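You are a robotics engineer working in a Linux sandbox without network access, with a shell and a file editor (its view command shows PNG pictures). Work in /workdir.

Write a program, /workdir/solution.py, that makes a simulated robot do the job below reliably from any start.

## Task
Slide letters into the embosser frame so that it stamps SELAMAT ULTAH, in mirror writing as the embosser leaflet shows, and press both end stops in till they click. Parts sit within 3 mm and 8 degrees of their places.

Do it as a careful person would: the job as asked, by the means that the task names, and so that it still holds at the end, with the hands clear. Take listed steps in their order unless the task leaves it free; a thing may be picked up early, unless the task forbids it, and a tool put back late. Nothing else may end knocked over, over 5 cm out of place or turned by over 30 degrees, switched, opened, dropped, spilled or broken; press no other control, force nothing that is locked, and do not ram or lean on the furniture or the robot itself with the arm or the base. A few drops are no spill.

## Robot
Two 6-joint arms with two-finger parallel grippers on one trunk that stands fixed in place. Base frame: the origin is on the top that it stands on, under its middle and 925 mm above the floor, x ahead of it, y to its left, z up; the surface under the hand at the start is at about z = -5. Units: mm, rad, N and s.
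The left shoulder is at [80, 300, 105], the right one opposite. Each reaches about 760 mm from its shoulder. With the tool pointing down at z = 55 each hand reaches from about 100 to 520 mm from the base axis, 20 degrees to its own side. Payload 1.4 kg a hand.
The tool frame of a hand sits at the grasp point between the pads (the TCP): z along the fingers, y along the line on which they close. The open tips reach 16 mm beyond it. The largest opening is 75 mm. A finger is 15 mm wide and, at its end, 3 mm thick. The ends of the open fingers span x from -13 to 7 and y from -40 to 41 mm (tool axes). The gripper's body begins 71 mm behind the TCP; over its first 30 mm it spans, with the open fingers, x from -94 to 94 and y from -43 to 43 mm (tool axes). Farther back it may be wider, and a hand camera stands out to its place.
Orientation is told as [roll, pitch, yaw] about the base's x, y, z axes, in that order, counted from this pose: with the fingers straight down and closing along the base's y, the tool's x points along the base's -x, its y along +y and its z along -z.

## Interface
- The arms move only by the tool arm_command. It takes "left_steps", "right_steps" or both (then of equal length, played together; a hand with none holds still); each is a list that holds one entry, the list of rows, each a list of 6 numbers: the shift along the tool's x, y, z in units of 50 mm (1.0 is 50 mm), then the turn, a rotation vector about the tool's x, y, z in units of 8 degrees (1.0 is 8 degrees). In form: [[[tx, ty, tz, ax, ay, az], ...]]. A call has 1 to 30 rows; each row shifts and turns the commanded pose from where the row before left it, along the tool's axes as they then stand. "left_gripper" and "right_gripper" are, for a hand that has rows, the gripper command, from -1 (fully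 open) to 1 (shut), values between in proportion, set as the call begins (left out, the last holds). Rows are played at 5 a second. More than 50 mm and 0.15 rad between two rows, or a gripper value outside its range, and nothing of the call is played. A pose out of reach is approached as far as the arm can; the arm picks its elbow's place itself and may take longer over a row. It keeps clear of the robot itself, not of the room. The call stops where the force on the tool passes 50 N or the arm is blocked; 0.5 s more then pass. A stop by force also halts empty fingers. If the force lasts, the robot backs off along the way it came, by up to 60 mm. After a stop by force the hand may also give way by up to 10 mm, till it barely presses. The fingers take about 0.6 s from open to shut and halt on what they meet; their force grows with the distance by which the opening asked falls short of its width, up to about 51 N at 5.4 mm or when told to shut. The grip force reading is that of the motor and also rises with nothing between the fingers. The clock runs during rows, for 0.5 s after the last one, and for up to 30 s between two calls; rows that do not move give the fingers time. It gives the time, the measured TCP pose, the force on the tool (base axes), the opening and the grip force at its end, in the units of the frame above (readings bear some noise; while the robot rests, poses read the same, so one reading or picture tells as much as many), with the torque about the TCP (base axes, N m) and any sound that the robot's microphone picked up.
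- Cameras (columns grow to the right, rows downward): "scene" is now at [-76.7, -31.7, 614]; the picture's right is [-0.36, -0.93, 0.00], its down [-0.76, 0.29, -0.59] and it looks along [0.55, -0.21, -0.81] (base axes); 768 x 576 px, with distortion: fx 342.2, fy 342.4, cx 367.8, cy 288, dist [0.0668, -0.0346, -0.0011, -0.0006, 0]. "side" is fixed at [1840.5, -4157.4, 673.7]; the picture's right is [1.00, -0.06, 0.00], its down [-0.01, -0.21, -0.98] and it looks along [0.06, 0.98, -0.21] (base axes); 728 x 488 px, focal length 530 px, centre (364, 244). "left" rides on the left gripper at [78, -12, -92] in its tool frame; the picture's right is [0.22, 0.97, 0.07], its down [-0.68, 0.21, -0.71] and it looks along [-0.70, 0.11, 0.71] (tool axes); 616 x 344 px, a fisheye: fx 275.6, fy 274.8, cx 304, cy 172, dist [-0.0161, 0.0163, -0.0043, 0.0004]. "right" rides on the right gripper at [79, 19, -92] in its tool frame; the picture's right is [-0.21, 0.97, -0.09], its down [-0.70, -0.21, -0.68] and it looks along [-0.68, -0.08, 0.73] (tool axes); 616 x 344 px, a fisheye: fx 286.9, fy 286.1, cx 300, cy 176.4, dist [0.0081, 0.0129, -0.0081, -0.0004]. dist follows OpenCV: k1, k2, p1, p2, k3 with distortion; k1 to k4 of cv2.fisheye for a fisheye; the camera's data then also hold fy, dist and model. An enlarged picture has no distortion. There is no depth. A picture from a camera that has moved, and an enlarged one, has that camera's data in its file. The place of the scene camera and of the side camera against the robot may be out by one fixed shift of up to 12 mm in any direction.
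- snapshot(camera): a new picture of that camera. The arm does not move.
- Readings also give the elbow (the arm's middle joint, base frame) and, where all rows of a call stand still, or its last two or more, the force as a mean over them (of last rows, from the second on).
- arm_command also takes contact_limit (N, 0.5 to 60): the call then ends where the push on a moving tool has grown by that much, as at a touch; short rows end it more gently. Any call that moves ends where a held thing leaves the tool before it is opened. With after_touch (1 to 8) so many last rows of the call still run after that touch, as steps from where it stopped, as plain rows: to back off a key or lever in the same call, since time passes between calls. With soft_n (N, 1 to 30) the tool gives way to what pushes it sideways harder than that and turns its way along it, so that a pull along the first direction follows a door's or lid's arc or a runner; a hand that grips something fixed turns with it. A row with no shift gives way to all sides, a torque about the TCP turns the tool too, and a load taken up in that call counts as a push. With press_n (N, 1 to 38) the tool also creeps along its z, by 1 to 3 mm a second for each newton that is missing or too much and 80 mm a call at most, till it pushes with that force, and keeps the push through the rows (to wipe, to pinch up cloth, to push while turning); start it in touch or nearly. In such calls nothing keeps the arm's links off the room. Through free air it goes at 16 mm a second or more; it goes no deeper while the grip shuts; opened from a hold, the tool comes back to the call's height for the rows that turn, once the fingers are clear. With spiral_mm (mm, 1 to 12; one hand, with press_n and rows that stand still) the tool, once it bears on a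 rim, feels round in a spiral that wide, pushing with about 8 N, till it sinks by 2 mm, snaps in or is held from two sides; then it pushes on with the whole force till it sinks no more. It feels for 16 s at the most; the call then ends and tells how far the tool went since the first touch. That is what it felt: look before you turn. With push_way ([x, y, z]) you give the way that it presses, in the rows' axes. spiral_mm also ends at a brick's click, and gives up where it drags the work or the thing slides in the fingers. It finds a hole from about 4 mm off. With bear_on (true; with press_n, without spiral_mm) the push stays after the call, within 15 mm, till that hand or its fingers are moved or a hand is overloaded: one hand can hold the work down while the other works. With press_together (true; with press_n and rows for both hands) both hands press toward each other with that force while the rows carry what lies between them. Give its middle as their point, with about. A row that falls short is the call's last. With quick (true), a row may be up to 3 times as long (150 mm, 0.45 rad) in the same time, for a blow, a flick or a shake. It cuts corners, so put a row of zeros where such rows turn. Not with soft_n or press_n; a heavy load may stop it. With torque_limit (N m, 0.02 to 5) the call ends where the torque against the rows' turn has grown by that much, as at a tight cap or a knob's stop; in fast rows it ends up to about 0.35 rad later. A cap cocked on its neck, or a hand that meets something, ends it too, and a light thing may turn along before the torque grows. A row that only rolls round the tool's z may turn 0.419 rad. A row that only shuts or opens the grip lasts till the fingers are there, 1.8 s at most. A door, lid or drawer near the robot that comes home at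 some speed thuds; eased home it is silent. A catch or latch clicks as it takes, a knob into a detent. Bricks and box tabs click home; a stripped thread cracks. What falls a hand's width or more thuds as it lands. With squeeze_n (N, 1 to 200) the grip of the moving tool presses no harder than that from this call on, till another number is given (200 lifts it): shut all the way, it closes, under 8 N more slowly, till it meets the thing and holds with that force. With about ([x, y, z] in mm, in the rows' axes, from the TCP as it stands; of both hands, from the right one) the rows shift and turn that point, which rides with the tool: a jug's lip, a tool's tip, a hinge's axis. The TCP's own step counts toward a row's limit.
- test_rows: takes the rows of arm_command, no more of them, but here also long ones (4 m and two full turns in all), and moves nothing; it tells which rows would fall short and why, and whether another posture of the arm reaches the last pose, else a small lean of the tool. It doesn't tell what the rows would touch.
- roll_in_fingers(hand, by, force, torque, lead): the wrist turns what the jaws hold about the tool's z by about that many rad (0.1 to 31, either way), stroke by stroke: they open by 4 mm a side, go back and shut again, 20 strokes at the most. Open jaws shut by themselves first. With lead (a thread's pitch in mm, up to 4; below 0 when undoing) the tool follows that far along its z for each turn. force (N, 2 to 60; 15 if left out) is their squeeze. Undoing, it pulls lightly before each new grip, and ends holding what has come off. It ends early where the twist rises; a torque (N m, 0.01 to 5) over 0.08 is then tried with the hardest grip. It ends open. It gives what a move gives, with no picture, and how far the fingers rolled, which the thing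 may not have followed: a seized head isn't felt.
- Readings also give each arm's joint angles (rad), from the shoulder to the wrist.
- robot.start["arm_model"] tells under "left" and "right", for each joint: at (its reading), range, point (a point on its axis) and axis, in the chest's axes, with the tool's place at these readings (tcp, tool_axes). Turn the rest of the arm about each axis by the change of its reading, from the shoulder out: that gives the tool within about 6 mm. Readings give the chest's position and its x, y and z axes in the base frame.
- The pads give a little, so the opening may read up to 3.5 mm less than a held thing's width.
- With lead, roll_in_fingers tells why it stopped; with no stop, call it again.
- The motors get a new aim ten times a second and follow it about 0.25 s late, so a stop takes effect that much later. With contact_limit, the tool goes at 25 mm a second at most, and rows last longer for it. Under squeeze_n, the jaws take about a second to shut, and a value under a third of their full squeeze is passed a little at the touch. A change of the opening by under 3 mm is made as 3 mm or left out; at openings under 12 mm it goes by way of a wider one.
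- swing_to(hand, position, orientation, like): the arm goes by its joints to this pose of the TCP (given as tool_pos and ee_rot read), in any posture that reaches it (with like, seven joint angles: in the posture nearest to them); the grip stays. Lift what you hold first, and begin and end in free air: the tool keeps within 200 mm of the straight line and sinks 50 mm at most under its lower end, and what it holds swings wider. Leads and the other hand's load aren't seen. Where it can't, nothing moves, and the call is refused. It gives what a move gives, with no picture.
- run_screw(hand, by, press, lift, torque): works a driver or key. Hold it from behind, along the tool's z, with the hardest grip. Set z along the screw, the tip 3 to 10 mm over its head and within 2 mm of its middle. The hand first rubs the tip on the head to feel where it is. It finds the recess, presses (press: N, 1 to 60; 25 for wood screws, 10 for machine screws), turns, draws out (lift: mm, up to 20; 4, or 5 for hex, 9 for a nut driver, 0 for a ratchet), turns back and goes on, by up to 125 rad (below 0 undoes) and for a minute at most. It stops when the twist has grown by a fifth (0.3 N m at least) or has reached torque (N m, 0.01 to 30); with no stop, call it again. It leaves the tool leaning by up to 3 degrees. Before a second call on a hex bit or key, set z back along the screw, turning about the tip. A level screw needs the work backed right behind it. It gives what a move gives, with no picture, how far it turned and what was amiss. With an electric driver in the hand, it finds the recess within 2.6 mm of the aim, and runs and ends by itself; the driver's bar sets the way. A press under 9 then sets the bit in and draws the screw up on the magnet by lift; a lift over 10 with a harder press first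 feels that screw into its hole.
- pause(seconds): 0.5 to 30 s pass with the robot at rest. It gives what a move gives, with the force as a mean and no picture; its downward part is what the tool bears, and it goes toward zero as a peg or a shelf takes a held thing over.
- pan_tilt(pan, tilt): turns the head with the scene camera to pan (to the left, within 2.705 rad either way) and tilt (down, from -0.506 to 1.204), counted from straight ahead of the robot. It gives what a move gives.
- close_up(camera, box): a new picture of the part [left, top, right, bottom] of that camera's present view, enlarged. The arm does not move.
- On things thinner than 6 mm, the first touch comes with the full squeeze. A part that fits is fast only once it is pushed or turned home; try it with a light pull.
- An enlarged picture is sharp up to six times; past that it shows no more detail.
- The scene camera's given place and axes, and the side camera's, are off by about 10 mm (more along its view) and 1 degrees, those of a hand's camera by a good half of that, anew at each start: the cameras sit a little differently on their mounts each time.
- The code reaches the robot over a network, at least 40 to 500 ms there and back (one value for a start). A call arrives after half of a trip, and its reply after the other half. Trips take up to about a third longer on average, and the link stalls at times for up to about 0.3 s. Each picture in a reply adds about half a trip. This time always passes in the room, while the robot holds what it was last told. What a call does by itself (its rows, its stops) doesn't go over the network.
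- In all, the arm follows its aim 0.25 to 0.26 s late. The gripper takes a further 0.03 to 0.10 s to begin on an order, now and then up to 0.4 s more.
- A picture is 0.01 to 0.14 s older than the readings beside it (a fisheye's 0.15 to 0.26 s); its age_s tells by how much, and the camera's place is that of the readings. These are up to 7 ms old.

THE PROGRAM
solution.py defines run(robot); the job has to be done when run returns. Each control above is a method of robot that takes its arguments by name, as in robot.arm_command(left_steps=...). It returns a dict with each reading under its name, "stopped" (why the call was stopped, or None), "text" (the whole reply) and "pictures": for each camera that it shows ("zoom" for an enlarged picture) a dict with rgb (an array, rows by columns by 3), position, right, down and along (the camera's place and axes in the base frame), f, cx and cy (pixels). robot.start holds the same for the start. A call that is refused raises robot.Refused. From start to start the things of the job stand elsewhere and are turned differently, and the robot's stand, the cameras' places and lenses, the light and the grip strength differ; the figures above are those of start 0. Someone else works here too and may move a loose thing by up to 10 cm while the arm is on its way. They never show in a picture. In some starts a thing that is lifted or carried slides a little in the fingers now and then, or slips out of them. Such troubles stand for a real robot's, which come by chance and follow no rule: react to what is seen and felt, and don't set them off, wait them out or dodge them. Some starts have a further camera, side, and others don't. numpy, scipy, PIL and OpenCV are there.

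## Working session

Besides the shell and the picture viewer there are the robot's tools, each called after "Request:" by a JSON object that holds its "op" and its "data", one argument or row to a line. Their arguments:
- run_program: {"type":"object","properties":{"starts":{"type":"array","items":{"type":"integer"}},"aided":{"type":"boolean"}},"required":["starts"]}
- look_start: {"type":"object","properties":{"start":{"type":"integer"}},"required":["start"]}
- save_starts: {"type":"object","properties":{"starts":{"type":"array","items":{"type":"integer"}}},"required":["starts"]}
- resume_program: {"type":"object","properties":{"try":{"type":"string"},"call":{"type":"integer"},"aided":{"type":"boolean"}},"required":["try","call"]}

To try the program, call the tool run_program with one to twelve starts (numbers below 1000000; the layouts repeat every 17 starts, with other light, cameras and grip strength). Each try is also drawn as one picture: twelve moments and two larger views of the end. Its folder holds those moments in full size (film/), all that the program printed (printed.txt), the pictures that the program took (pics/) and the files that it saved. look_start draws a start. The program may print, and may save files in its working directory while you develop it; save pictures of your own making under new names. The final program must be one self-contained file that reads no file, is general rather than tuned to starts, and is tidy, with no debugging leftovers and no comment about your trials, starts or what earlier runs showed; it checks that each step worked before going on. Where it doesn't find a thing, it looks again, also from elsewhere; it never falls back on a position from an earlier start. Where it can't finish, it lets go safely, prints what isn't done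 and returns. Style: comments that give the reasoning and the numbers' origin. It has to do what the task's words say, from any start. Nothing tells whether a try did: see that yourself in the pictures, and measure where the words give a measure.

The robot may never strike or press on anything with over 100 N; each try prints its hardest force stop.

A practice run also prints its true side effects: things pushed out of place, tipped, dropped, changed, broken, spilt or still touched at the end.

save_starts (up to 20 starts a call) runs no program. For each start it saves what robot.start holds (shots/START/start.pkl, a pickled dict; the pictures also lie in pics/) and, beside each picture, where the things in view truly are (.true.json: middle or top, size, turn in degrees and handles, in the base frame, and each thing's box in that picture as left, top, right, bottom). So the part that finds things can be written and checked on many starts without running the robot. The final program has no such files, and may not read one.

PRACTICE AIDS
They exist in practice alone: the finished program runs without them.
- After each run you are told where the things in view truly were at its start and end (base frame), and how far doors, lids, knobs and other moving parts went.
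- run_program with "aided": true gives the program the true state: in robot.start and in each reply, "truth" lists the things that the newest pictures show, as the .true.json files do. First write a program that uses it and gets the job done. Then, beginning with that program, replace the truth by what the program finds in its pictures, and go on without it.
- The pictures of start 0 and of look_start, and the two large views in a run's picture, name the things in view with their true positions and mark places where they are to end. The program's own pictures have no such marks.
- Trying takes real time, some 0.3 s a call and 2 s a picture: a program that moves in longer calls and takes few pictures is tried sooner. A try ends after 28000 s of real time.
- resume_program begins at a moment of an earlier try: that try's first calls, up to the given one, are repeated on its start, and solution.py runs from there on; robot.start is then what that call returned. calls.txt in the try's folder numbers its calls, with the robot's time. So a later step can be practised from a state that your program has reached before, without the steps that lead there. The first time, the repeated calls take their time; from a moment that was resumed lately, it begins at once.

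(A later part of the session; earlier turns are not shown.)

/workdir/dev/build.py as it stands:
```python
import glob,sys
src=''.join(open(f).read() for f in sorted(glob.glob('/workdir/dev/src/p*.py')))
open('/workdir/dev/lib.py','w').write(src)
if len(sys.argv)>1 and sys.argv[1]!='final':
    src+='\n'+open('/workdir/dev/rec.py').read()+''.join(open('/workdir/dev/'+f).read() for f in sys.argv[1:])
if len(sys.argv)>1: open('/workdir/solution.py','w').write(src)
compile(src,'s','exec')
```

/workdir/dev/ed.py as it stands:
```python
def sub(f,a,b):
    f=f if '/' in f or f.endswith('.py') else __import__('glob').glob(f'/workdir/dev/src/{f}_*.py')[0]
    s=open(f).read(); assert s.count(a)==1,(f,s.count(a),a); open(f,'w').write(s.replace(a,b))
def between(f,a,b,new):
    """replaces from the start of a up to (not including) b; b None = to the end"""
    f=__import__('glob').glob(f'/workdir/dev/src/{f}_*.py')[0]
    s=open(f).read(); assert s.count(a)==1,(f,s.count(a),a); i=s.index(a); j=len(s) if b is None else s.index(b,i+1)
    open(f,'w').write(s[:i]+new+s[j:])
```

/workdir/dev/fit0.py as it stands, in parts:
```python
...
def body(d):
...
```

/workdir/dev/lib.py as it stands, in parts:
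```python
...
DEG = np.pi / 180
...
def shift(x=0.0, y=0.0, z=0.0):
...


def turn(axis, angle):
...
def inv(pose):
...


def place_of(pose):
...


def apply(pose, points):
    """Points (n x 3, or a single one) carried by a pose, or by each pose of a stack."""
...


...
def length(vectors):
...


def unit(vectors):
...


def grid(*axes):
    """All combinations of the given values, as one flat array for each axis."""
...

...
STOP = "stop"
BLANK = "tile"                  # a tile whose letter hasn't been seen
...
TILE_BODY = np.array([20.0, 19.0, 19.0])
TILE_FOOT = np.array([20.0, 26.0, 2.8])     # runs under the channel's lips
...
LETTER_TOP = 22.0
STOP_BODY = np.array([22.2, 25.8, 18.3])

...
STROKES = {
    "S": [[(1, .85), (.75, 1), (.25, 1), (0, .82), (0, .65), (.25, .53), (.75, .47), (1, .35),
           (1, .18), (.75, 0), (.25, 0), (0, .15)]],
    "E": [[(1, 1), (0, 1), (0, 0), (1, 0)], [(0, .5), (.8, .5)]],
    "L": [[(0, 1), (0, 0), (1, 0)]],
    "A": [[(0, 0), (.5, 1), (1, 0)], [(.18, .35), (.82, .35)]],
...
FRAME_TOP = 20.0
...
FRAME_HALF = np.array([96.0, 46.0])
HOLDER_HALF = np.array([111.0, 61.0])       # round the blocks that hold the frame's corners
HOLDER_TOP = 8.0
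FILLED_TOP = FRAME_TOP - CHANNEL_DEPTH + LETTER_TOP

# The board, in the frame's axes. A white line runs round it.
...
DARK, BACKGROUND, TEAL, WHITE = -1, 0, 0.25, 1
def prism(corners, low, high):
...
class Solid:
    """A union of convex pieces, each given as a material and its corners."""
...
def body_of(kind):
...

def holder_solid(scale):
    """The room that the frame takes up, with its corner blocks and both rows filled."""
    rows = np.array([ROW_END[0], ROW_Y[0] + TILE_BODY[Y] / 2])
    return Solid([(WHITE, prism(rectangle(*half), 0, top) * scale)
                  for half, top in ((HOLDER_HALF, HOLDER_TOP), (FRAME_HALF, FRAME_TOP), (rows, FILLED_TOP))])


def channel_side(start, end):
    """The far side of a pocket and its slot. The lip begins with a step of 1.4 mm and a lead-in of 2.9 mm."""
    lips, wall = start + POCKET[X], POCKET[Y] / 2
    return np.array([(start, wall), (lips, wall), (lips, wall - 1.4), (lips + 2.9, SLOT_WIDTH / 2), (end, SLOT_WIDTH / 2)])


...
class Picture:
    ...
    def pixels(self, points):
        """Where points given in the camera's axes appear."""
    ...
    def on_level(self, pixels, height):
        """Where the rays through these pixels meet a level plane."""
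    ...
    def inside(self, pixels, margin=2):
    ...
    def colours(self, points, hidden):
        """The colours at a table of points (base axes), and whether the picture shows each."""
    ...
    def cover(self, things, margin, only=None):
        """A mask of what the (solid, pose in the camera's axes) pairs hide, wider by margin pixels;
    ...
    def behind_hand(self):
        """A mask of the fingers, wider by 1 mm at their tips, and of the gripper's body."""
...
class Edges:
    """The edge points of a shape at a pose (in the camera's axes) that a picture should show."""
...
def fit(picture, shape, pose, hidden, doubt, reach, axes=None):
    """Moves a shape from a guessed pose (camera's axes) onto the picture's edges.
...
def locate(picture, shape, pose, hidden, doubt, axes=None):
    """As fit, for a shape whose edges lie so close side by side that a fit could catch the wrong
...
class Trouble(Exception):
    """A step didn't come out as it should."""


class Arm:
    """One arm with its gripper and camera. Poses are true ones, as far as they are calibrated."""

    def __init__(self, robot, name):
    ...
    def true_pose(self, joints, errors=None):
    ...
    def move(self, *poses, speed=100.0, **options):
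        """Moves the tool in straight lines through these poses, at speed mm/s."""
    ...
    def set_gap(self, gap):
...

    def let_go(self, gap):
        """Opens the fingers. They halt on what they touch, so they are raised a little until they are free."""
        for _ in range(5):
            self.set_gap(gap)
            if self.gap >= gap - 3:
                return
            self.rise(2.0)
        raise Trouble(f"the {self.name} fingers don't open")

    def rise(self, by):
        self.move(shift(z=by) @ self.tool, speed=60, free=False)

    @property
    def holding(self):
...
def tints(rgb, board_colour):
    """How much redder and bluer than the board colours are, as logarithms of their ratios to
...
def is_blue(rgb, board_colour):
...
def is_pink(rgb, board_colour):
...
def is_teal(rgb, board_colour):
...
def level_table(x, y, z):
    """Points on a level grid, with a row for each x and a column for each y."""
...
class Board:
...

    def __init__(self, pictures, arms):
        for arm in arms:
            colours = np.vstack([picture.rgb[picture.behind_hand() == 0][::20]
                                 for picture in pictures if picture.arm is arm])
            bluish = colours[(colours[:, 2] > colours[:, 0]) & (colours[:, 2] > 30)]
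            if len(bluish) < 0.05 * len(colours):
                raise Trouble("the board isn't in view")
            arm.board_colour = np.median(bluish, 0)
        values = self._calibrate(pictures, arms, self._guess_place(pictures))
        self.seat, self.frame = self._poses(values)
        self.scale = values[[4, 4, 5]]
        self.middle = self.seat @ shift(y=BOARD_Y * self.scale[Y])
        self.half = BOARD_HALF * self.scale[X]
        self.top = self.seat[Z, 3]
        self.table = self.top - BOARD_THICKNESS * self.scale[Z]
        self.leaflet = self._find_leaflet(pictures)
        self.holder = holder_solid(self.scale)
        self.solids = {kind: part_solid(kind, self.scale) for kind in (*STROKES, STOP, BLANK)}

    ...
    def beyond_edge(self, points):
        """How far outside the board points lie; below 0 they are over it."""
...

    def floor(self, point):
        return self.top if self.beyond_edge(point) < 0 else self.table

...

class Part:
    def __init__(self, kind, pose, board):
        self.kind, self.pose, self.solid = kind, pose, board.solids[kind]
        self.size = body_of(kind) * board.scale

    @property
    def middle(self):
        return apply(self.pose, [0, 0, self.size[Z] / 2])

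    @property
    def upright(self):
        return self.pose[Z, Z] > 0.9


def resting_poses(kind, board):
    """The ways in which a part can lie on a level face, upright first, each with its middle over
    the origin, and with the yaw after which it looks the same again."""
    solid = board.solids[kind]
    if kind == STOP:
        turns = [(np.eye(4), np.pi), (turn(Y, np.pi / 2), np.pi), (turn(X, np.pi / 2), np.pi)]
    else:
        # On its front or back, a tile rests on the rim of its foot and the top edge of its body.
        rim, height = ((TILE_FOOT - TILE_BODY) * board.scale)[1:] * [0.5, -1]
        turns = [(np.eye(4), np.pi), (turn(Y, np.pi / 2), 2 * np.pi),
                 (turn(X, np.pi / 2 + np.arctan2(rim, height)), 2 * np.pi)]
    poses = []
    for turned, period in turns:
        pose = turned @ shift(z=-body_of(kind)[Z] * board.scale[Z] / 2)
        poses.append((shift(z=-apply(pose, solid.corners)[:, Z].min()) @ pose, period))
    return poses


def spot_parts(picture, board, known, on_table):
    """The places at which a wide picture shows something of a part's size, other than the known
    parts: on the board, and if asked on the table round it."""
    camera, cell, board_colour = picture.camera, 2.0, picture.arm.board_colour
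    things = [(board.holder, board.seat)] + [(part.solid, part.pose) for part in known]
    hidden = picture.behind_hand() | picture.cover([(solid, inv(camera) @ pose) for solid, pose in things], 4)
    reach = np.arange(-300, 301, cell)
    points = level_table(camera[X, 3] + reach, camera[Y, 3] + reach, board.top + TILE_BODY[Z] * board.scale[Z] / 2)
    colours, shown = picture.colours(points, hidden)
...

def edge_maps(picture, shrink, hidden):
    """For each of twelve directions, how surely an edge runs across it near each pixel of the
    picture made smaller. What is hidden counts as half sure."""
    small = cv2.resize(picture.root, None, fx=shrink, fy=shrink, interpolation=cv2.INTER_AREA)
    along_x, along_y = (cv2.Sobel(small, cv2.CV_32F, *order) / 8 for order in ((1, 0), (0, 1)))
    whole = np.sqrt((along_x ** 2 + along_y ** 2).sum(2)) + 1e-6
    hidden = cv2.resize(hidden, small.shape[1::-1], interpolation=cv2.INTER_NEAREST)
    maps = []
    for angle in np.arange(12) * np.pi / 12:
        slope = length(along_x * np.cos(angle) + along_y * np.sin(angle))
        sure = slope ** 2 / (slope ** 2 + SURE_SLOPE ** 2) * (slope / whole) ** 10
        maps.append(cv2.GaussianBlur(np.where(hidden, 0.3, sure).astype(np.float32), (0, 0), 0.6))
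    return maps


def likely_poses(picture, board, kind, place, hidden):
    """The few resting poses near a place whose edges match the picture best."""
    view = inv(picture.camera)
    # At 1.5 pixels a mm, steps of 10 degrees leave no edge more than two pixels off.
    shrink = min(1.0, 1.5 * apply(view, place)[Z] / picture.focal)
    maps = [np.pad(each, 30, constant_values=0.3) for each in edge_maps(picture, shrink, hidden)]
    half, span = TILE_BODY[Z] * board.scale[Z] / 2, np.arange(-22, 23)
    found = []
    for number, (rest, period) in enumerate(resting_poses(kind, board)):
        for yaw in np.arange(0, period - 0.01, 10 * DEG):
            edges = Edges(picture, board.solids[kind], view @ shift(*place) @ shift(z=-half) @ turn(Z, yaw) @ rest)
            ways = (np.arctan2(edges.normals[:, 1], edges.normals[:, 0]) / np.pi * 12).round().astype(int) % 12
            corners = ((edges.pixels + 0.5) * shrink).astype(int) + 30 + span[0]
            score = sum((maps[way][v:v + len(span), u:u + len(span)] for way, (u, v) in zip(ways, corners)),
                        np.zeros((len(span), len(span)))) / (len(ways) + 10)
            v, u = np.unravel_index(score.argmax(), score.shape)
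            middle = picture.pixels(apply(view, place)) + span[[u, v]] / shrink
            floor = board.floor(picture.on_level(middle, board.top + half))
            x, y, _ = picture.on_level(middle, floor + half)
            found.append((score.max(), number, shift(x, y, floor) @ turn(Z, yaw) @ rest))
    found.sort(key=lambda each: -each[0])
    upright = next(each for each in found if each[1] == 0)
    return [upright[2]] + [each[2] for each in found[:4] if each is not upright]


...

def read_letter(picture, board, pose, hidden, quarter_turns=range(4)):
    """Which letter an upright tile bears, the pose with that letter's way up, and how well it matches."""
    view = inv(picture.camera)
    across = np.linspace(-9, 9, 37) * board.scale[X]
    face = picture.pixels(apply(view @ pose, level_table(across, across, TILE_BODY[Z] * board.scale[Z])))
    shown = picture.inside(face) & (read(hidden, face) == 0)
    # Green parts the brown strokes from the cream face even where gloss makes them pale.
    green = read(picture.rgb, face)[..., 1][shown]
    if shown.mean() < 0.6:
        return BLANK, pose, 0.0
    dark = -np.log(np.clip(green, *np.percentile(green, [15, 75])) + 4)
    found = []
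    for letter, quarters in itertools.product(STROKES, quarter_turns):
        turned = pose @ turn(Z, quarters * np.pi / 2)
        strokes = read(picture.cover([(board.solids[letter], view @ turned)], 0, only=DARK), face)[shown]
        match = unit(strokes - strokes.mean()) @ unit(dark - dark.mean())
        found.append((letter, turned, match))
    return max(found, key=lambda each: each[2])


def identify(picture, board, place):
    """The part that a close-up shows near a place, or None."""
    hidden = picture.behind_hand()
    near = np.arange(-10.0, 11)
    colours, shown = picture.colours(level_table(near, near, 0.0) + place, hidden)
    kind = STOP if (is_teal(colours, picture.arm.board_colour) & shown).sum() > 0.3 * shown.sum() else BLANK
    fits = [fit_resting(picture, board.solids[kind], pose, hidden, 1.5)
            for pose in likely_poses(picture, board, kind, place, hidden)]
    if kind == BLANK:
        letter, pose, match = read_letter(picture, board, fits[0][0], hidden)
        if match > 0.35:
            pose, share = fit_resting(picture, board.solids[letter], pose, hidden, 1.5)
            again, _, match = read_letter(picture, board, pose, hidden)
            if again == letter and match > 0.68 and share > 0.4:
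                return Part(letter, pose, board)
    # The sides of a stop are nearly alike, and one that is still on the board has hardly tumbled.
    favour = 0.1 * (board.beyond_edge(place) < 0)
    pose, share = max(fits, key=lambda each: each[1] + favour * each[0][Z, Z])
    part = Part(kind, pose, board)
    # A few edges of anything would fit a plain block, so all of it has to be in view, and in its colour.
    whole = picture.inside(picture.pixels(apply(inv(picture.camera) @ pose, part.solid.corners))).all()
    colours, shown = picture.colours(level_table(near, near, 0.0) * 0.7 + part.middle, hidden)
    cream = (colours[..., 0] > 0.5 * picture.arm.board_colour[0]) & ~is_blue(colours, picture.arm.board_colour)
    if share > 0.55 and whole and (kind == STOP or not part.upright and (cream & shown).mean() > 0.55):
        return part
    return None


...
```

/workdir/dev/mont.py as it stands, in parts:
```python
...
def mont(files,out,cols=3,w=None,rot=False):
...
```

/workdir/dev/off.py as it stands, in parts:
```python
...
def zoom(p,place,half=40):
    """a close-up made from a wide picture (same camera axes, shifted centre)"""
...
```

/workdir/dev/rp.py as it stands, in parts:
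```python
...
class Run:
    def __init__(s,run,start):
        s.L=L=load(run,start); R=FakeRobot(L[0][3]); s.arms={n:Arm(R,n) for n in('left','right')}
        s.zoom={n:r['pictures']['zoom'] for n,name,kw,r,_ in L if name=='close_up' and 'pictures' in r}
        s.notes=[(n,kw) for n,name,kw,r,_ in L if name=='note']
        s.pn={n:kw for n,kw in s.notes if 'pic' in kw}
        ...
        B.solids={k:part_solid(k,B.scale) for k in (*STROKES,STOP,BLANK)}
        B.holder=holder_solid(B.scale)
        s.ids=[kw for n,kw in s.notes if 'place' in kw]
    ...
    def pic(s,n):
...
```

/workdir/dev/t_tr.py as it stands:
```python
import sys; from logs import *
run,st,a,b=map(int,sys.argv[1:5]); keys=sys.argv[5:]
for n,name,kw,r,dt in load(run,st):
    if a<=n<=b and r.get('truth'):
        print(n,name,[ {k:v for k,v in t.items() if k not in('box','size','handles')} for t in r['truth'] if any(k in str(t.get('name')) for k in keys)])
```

```bash
cd /workdir/dev
cat > e1.py <<'E'
from ed import *
# ---- p1
sub('p1','STOP_BODY = np.array([22.2, 25.8, 18.3])','STOP_BODY = np.array([21.7, 25.3, 17.9])')
# ---- p3
sub('p3','''    """A step didn't come out as it should."""
''','''    """A step didn't come out as it should."""


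class Impasse(Exception):
    """The job can't be finished."""
''')
between('p3','    def let_go(self, gap):','    def rise(self, by):','''    def let_go(self, gap):
        """Opens the fingers, having eased any push. Where they halt on something they might wedge
        in it and lift it, so they are shut again before they try a little higher."""
        start = self.tool
        for height in (0, 2, 4, 6, 8):
            self.move(shift(z=height) @ start, free=False)
            self.set_gap(gap)
            if self.gap >= gap - 3:
                return
            self.set_gap(0)
        raise Trouble(f"the {self.name} fingers don't open")

''')
# ---- p4
sub('p4','''    def __init__(self, pictures, arms):
        for arm in arms:''','''    def __init__(self, pictures, arms, filled):
        self.filled = filled        # the slots of the parts that are set
        for arm in arms:''')
sub('p4','''    def floor(self, point):''','''    def beyond_frame(self, points):
        return (np.abs(apply(inv(self.frame), points)[..., :2]) - FRAME_HALF * self.scale[X]).max(-1)

    @property
    def set_parts(self):
        return [(slot.solid, self.frame @ slot.home) for slot in self.filled]

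    def floor(self, point):''')
E
PYTHONPATH=. python e1.py; sed -i 's/B.holder=holder_solid(B.scale)/B.holder=holder_solid(B.scale); B.filled=[]/' rp.py; python build.py
cat > t_col.py <<'E'
from rp import *; import sys; from mont import mont
ims=[]
for st in (0,8,9,11,12,14,15,2):
    R=Run(16,st); B=R.board
    best=None
    for n in R.pn:
        if n<36 or R.zoom[n]['f']>600 or R.pn[n]['colour'] is None: continue
        kw=R.pn[n]; a=R.arms[kw['pic']]; cam=a.true_pose(kw['joints'],kw['errors'])@kw['mount']
        d=length((place_of(cam)-place_of(B.frame))[:2])-(100 if n>150 else 0)
        if best is None or d<best[0]: best=d,n
    p=R.pic(best[1]); print(st,best,p.focal,p.size)
    pts=apply(B.frame,level_table(np.arange(-140,140,1.),np.arange(-80,80,1.),20*B.scale[2]))
    c,sh=p.colours(pts,p.behind_hand()); c=c*sh[...,None]
    red,blue=tints(c,p.arm.board_colour)
    g=lambda v:np.dstack([np.clip(v,0,255)]*3)
    ims+=[np.ascontiguousarray(np.rot90(x).astype(np.uint8)) for x in (c[...,::-1],g(red*200),g(128+(red+blue)*300),g(128+100*np.log((c[...,1]+4)/(p.arm.board_colour[1]+4))))]
mont(ims,'/workdir/view/a.png',4)
E
python t_col.py
```

```text
0 (np.float64(-91.18630801308635), 324) 569.0 [616 616]
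8 (np.float64(-94.6592282605113), 271) 560.7 [616 616]
9 (np.float64(-78.5893787996496), 293) 560.0 [616 616]
11 (np.float64(-82.49966374064081), 180) 562.4 [616 616]
12 (np.float64(-90.05230609570778), 165) 556.2 [616 616]
14 (np.float64(-85.02534137499937), 321) 558.8 [616 616]
15 (np.float64(-93.58891731477952), 244) 558.3 [616 616]
2 (np.float64(-56.89369248569055), 180) 570.3 [616 616]
```

View /workdir/view/a.png

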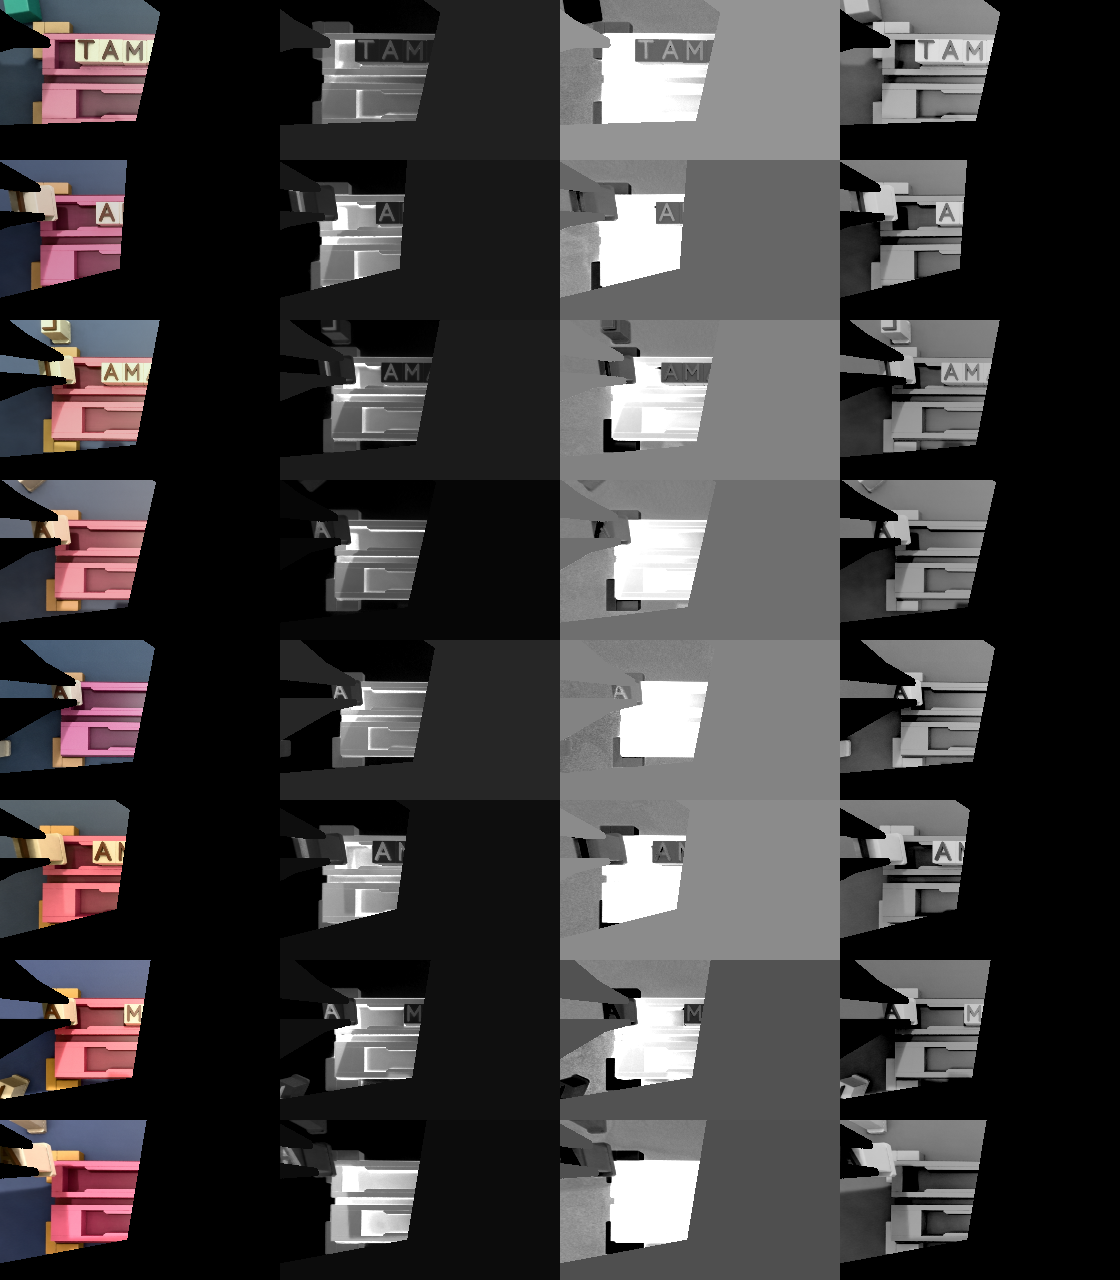

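```bash
cd /workdir/dev && cat > e2.py <<'E'
from ed import *
sub('p1','''HOLDER_HALF = np.array([111.0, 61.0])       # round the blocks that hold the frame's corners
HOLDER_TOP = 8.0
''','''HOLDER_HALF = np.array([111.0, 61.0])       # round the blocks that hold the frame's corners
HOLDER_BLOCK = np.array([30.0, 13.0])       # two of them make an L at each corner
HOLDER_TOP = 8.0
''')
between('p1','def holder_solid(scale):','def channel_side','''def holder_solid(scale):
    return Solid([(WHITE, prism((rectangle(*half) + HOLDER_HALF - half) * corner, 0, HOLDER_TOP) * scale)
                  for corner in rectangle(1, 1) for half in (HOLDER_BLOCK / 2, HOLDER_BLOCK[::-1] / 2)])


''')
between('p5','class Part:','def edge_maps','''class Part:
    def __init__(self, kind, pose, board, askew=False):
        self.kind, self.pose, self.solid = kind, pose, board.solids[kind]
        self.size = body_of(kind) * board.scale
        self.askew = askew      # it has fallen onto or against something, and isn't flat on board or table

    @property
    def middle(self):
        return apply(self.pose, [0, 0, self.size[Z] / 2])

    @property
    def upright(self):
        return self.pose[Z, Z] > 0.9


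def resting_poses(kind, board):
    """The ways in which a part can lie on a level face, upright first, each with its middle over
    the origin, and with the yaw after which it looks the same again."""
    solid = board.solids[kind]
    if kind == STOP:
        turns = [(np.eye(4), np.pi), (turn(Y, np.pi / 2), np.pi), (turn(X, np.pi / 2), np.pi)]
    else:
        # On its front or back, a tile rests on the rim of its foot and the top edge of its body.
        rim, height = ((TILE_FOOT - TILE_BODY) * board.scale)[1:] * [0.5, -1]
        turns = [(np.eye(4), np.pi), (turn(Y, np.pi / 2), 2 * np.pi),
                 (turn(X, np.pi / 2 + np.arctan2(rim, height)), 2 * np.pi), (turn(Y, np.pi), np.pi)]
    poses = []
    for turned, period in turns:
        pose = turned @ shift(z=-body_of(kind)[Z] * board.scale[Z] / 2)
        poses.append((shift(z=-apply(pose, solid.corners)[:, Z].min()) @ pose, period))
    return poses


def all_turns(step):
    """Orientations about a step apart, of a thing that looks the same after half a turn about its z."""
    turns = []
    for tilt in np.linspace(0, np.pi, round(np.pi / step) + 1):
        yaws, spins = grid(np.arange(0, 2 * np.pi - step / 2, step),
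                           np.linspace(0, np.pi, max(1, round(np.pi * np.sin(tilt) / step)), endpoint=False))
        turns += list(turn(Z, yaws) @ turn(Y, tilt) @ turn(Z, spins))
    return np.array(turns)


def spot_parts(picture, board, known, on_table):
    """The places at which a wide picture shows something of a part's size, other than the known
    and the set parts: on board and frame, and if asked on the table round them."""
    camera, cell, board_colour = picture.camera, 2.0, picture.arm.board_colour
    things = [(board.holder, board.seat), *board.set_parts] + [(part.solid, part.pose) for part in known]
    hidden = picture.behind_hand() | picture.cover([(solid, inv(camera) @ pose) for solid, pose in things], 4)
    reach = np.arange(-300, 301, cell)
    points = level_table(camera[X, 3] + reach, camera[Y, 3] + reach, board.top + TILE_BODY[Z] * board.scale[Z] / 2)
    colours, shown = picture.colours(points, hidden)
    rays = points - place_of(camera)
    beyond = board.beyond_edge(points + rays * (board.top - points[..., 2:]) / rays[..., 2:])
    # A letter's strokes may look pink too, but are thin. The blue field ends 8 mm inside the board's edge.
    frame = cv2.morphologyEx(is_pink(colours, board_colour).astype(np.uint8), cv2.MORPH_OPEN, np.ones((4, 4)))
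    odd = ~is_blue(colours, board_colour) & ((frame == 0) | (board.beyond_frame(points) > 20)) & (beyond < -11)
    # Against rim and table a part is a small patch with sharp edges, less warm in colour than they are.
    red, blue = tints(colours, board_colour)
    warmth = cv2.blur((2 * red - blue).astype(np.float32), (2, 2))
    disc = cv2.getStructuringElement(cv2.MORPH_ELLIPSE, (23, 23))
    sharp = cv2.dilate(cv2.morphologyEx(warmth, cv2.MORPH_GRADIENT, np.ones((3, 3))), np.ones((9, 9))) > 0.2
    patch = (cv2.morphologyEx(warmth, cv2.MORPH_BLACKHAT, disc) > 0.13) & sharp | is_teal(colours, board_colour)
    odd |= (patch & (beyond >= -11) & (beyond < (130 if on_table else 25)) & ~is_blue(colours, board_colour)
            & (colours[..., 1] > 0.8 * board_colour[1]) & (apply(inv(board.leaflet), points)[..., Y] < -15)
            & (points[..., X] > picture.arm.base[X] + 50))      # ahead of the arms' base plates
    odd = cv2.morphologyEx((odd & shown).astype(np.float32), cv2.MORPH_OPEN, np.ones((3, 3)))
    # Flatter than 30 degrees, a view tells too little of where a thing is.
    density = cv2.GaussianBlur(odd, (0, 0), 8 / cell) * (unit(rays)[..., Z] < -0.5)
    places = []
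    while density.max() > 0.45:
        places.append(points[np.unravel_index(density.argmax(), density.shape)])
        density[length(points - places[-1]) < 26] = 0
    return places


''')
between('p5','def likely_poses','def read_letter','''def best_matches(picture, solid, poses, hidden, per_mm):
    """How well a solid's edges match a picture at each of these poses, if it may also be shifted
    by up to 15 mm, and that shift in pixels. The picture is made as small as per_mm pixels a mm."""
    poses = inv(picture.camera) @ poses
    shrink = min(1.0, per_mm * poses[0, Z, 3] / picture.focal)
    maps = [np.pad(each, 30, constant_values=0.3) for each in edge_maps(picture, shrink, hidden)]
    span = np.arange(-int(15 * per_mm), int(15 * per_mm) + 1)
    scores, shifts = [], []
    for pose in poses:
        edges = Edges(picture, solid, pose)
        ways = (np.arctan2(edges.normals[:, 1], edges.normals[:, 0]) / np.pi * 12).round().astype(int) % 12
        corners = ((edges.pixels + 0.5) * shrink).astype(int) + 30 + span[0]
        score = sum((maps[way][v:v + len(span), u:u + len(span)] for way, (u, v) in zip(ways, corners)),
                    np.zeros((len(span), len(span)))) / (len(ways) + 10)
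        v, u = np.unravel_index(score.argmax(), score.shape)
        scores.append(score.max())
        shifts.append(span[[u, v]] / shrink)
    return np.array(scores), np.array(shifts)


def fit_loose(picture, solid, pose, hidden, askew=False, reach=1.5):
    """As fit, in base axes, for a part that lies askew or else flat on something level."""
    view, tilt = inv(picture.camera), 0.15 if askew else 0.005
    fitted, share = fit(picture, solid, view @ pose, hidden, [*((9, 9, 9) if askew else (3, 3, 2.5)), tilt, tilt, 0.15],
                        reach, view @ shift(*place_of(pose)))
    return inv(view) @ fitted, share


def resting_fits(picture, board, kind, place, hidden):
    """The few resting poses near a place that fit the picture best, each with its share; the first is upright."""
    # At 1.5 pixels a mm, steps of 10 degrees leave no edge more than two pixels off.
    rests = np.vstack([turn(Z, np.arange(0, period - 0.01, 10 * DEG)) @ rest for rest, period in resting_poses(kind, board)])
    half, solid = TILE_BODY[Z] * board.scale[Z] / 2, board.solids[kind]
    scores, shifts = best_matches(picture, solid, shift(*place) @ shift(z=-half) @ rests, hidden, 1.5)
    fits = []
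    for k in dict.fromkeys([(scores * (rests[:, Z, Z] > 0.9)).argmax(), *np.argsort(-scores)[:4]]):
        middle = picture.pixels(apply(inv(picture.camera), place)) + shifts[k]
        floor = board.floor(picture.on_level(middle, board.top + half))
        x, y, _ = picture.on_level(middle, floor + half)
        fits.append(fit_loose(picture, solid, shift(x, y, floor) @ rests[k], hidden))
    return fits


def askew_fits(picture, board, kind, place, hidden):
    """As resting_fits, for a part that may be turned any way and lie on the frame."""
    solid, turns = board.solids[kind], all_turns(12 * DEG) @ shift(z=-body_of(kind)[Z] * board.scale[Z] / 2)
    middle = picture.pixels(apply(inv(picture.camera), place))
    raised = picture.on_level(middle, place[Z] + FRAME_TOP * board.scale[Z])
    place = raised if board.beyond_frame(raised) < 0 else place
    scores, shifts = best_matches(picture, solid, shift(*place) @ turns, hidden, 1.0)
    return [fit_loose(picture, solid, shift(*picture.on_level(middle + shifts[k], place[Z])) @ turns[k], hidden, True, 2.5)
            for k in np.argsort(-scores)[:30]]


''')
between('p5','def identify(',None,'''def lettered(picture, board, pose, hidden, askew):
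    """The tile at about this pose, if a letter can be read on it."""
    letter, pose, match = read_letter(picture, board, pose, hidden)
    if match < 0.35:
        return None
    pose, share = fit_loose(picture, board.solids[letter], pose, hidden, askew)
    again, _, match = read_letter(picture, board, pose, hidden)
    return Part(letter, pose, board, askew) if again == letter and match > 0.68 and share > 0.4 else None


def identify(picture, board, place, askew=False):
    """The part that a close-up shows near a place, or None."""
    view, board_colour = inv(picture.camera), picture.arm.board_colour
    hidden = picture.behind_hand()
    taken = hidden | picture.cover([(solid, view @ pose) for solid, pose in board.set_parts], picture.focal / 100)
    near = level_table(*2 * [np.arange(-10.0, 11)], 0.0)
    colours, shown = picture.colours(near + place, taken)
    kind = STOP if (is_teal(colours, board_colour) & shown).sum() > 0.3 * shown.sum() else BLANK
    fits = (askew_fits if askew else resting_fits)(picture, board, kind, place, taken)
    # The sides of a stop are nearly alike, and one that is still on the board has hardly tumbled.
    favour = 0.1 * (board.beyond_edge(place) < 0 and not askew)
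    pose, share = max(fits, key=lambda each: each[1] + favour * max(each[0][Z, Z], 0))
    part = lettered(picture, board, pose if askew else fits[0][0], hidden, askew) if kind == BLANK else None
    if not part:
        part = Part(kind, pose, board, askew)
        # A few edges of anything would fit a plain block, so all of it has to be in view, and in its colour.
        whole = picture.inside(picture.pixels(apply(view @ pose, part.solid.corners))).all()
        colours, shown = picture.colours(0.7 * near + part.middle, taken)
        cream = (colours[..., 0] > 0.5 * board_colour[0]) & ~is_blue(colours, board_colour)
        if share < 0.55 or not whole or kind == BLANK and (part.upright and not askew or (cream & shown).mean() < 0.55):
            return None
    return part if askew or board.beyond_frame(part.middle) > 5 else None


def still_there(picture, board, part):
    """A lying or askew part as a close-up shows it, if it is still as it was. The flat view from a
    tilted hand will do for that, but often not to tell on which side the part lies."""
    if part.upright and not part.askew:
        return None
    view, tilt = inv(picture.camera), 0.1 if part.askew else 0.005
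    pose, share = locate(picture, part.solid, view @ part.pose, picture.behind_hand(), [3, 3, 2, tilt, tilt, 0.1],
                         view @ shift(*part.middle))
    return Part(part.kind, inv(view) @ pose, board, part.askew) if share > 0.6 else None
''')
sub('p5','def read_letter(picture, board, pose, hidden, quarter_turns=range(4)):','def read_letter(picture, board, pose, hidden):')
sub('p5','itertools.product(STROKES, quarter_turns)','itertools.product(STROKES, range(4))')
sub('p5','"""Which letter an upright tile bears,','"""Which letter a tile bears,')
sub('p5','''    if shown.mean() < 0.6:
        return BLANK''','''    if shown.mean() < 0.6 or unit(place_of(inv(view @ pose)))[Z] < 0.3:
        return BLANK''')
E
PYTHONPATH=. python e2.py; python build.py; cat t_id2.py; ./lg 16 9 | sed -n '/^\[39[0-9]\]/,$p' | head -20; python t_tr.py 16 9 404 404 letter | cut -c1-1500
```

```text
import sys; from rp import *
np.set_printoptions(precision=2,suppress=True,linewidth=200)
fr=lib.fit_resting; sh=[]
def fr2(*a):
    r=fr(*a); sh.append(r[1]); return r
lib.fit_resting=fr2
for arg in sys.argv[1:]:
    run,st,*mx=map(int,arg.split(':')); R=Run(run,st); ms={}
    for k in R.ids:
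        if mx and k['fit']>mx[0]: break
        sh.clear(); r=lib.identify(R.pic(k['fit']),R.board,k['place']); kind=r and r.kind
        ms.setdefault('letter' if kind in STROKES else kind,[]).append(sh[-1] if kind in STROKES else max(sh))
        if kind!=k['kind']: print(' ',k['fit'],k['place'],k['kind'],'->',kind,np.array(sh))
    print(arg,{k:np.sort(v)[[0,len(v)//2,-1]] for k,v in ms.items()})
    # mount
    for n in [n for n in R.pn if abs(R.zoom[n]['f']-R.zoom[min(R.pn)]['f'])<25][:4]:
        p=R.pic(n); 
        if n<50: print('  mount',n,round(best_fit(p,fingers_solid(p.gap).above(-48),shift(*grid((0,-6,6),(0,-6,6)))@inv(p.arm.mount),None,[8,8,8,.004,.004,.004],6.)[1],2),end='')
    print()
[398] pick T right [296.5 1.6 31.2] tilt 4 cost 0.0 to frame
[402] TROUBLE the right arm stopped: stopped in row 11 (right hand): the held thing left the tool; the commanded pose is now the measured one
[404] search ['T'] 1
[434] known AFHKs
[434] search ['T'] 2
[458] known AFHKs
[458] search ['T'] 3
[475] known AFHKst
[482] search ['T'] 4
[505] known AFHKs
[505] search ['T'] 5
[536] known AFHKs
[536] search ['T'] 6
[563] known AFHKs
[563] search ['T'] 7
[593] known AFHKs
[593] search ['T'] 8
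[617] known AFHKs
[617] search ['T'] 9
[649] known AFHKs
404 close_up [{'name': 'letter s tile', 'centre': [343.0, -233.0, 26.0], 'yaw': -96.0, 'tilt': 0, 'foot_top_z': [16.0, 35.0]}, {'name': 'letter e tile', 'centre': [346.0, -214.0, 26.0], 'yaw': -96.0, 'tilt': 0, 'foot_top_z': [16.0, 35.0]}, {'name': 'letter l tile', 'centre': [304.0, -191.0, 26.0], 'yaw': -96.0, 'tilt': 0, 'foot_top_z': [16.0, 35.0]}, {'name': 'letter a tile', 'centre': [354.0, -138.0, 26.0], 'yaw': -96.0, 'tilt': 0, 'foot_top_z': [16.0, 35.0]}, {'name': 'letter m tile', 'centre': [352.0, -157.0, 26.0], 'yaw': -96.0, 'tilt': 0, 'foot_top_z': [16.0, 35.0]}, {'name': 'letter a tile', 'centre': [350.0, -176.0, 26.0], 'yaw': -96.0, 'tilt': 0, 'foot_top_z': [16.0, 35.0]}, {'name': 'letter t tile', 'centre': [355.0, -119.0, 26.0], 'yaw': -96.0, 'tilt': 0, 'foot_top_z': [16.0, 35.0]}, {'name': 'letter u tile', 'centre': [302.0, -210.0, 26.0], 'yaw': -96.0, 'tilt': 0, 'foot_top_z': [16.0, 35.0]}, {'name': 'letter a tile', 'centre': [456.0, -107.0, 15.0], 'yaw': 25.0, 'tilt': 0, 'foot_top_z': [6.0, 24.0]}, {'name': 'letter l tile', 'centre': [348.0, -195.0, 26.0], 'yaw': -96.0, 'tilt': 0, 'foot_top_z': [16.0, 35.0]}, {'name': 'letter t tile', 'centre': [314.0, -116.0, 29.0], 'yaw': -62.0, 'tilt': 16, 'foot_top_z': [16.0, 42.0]}, {'name': 'letter h tile', 'centre': [503.0, -124.0, 15.0], 'yaw': -146.0, 'tilt': 0, 'foot_top_z': [6.0, 24.0]}]
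```

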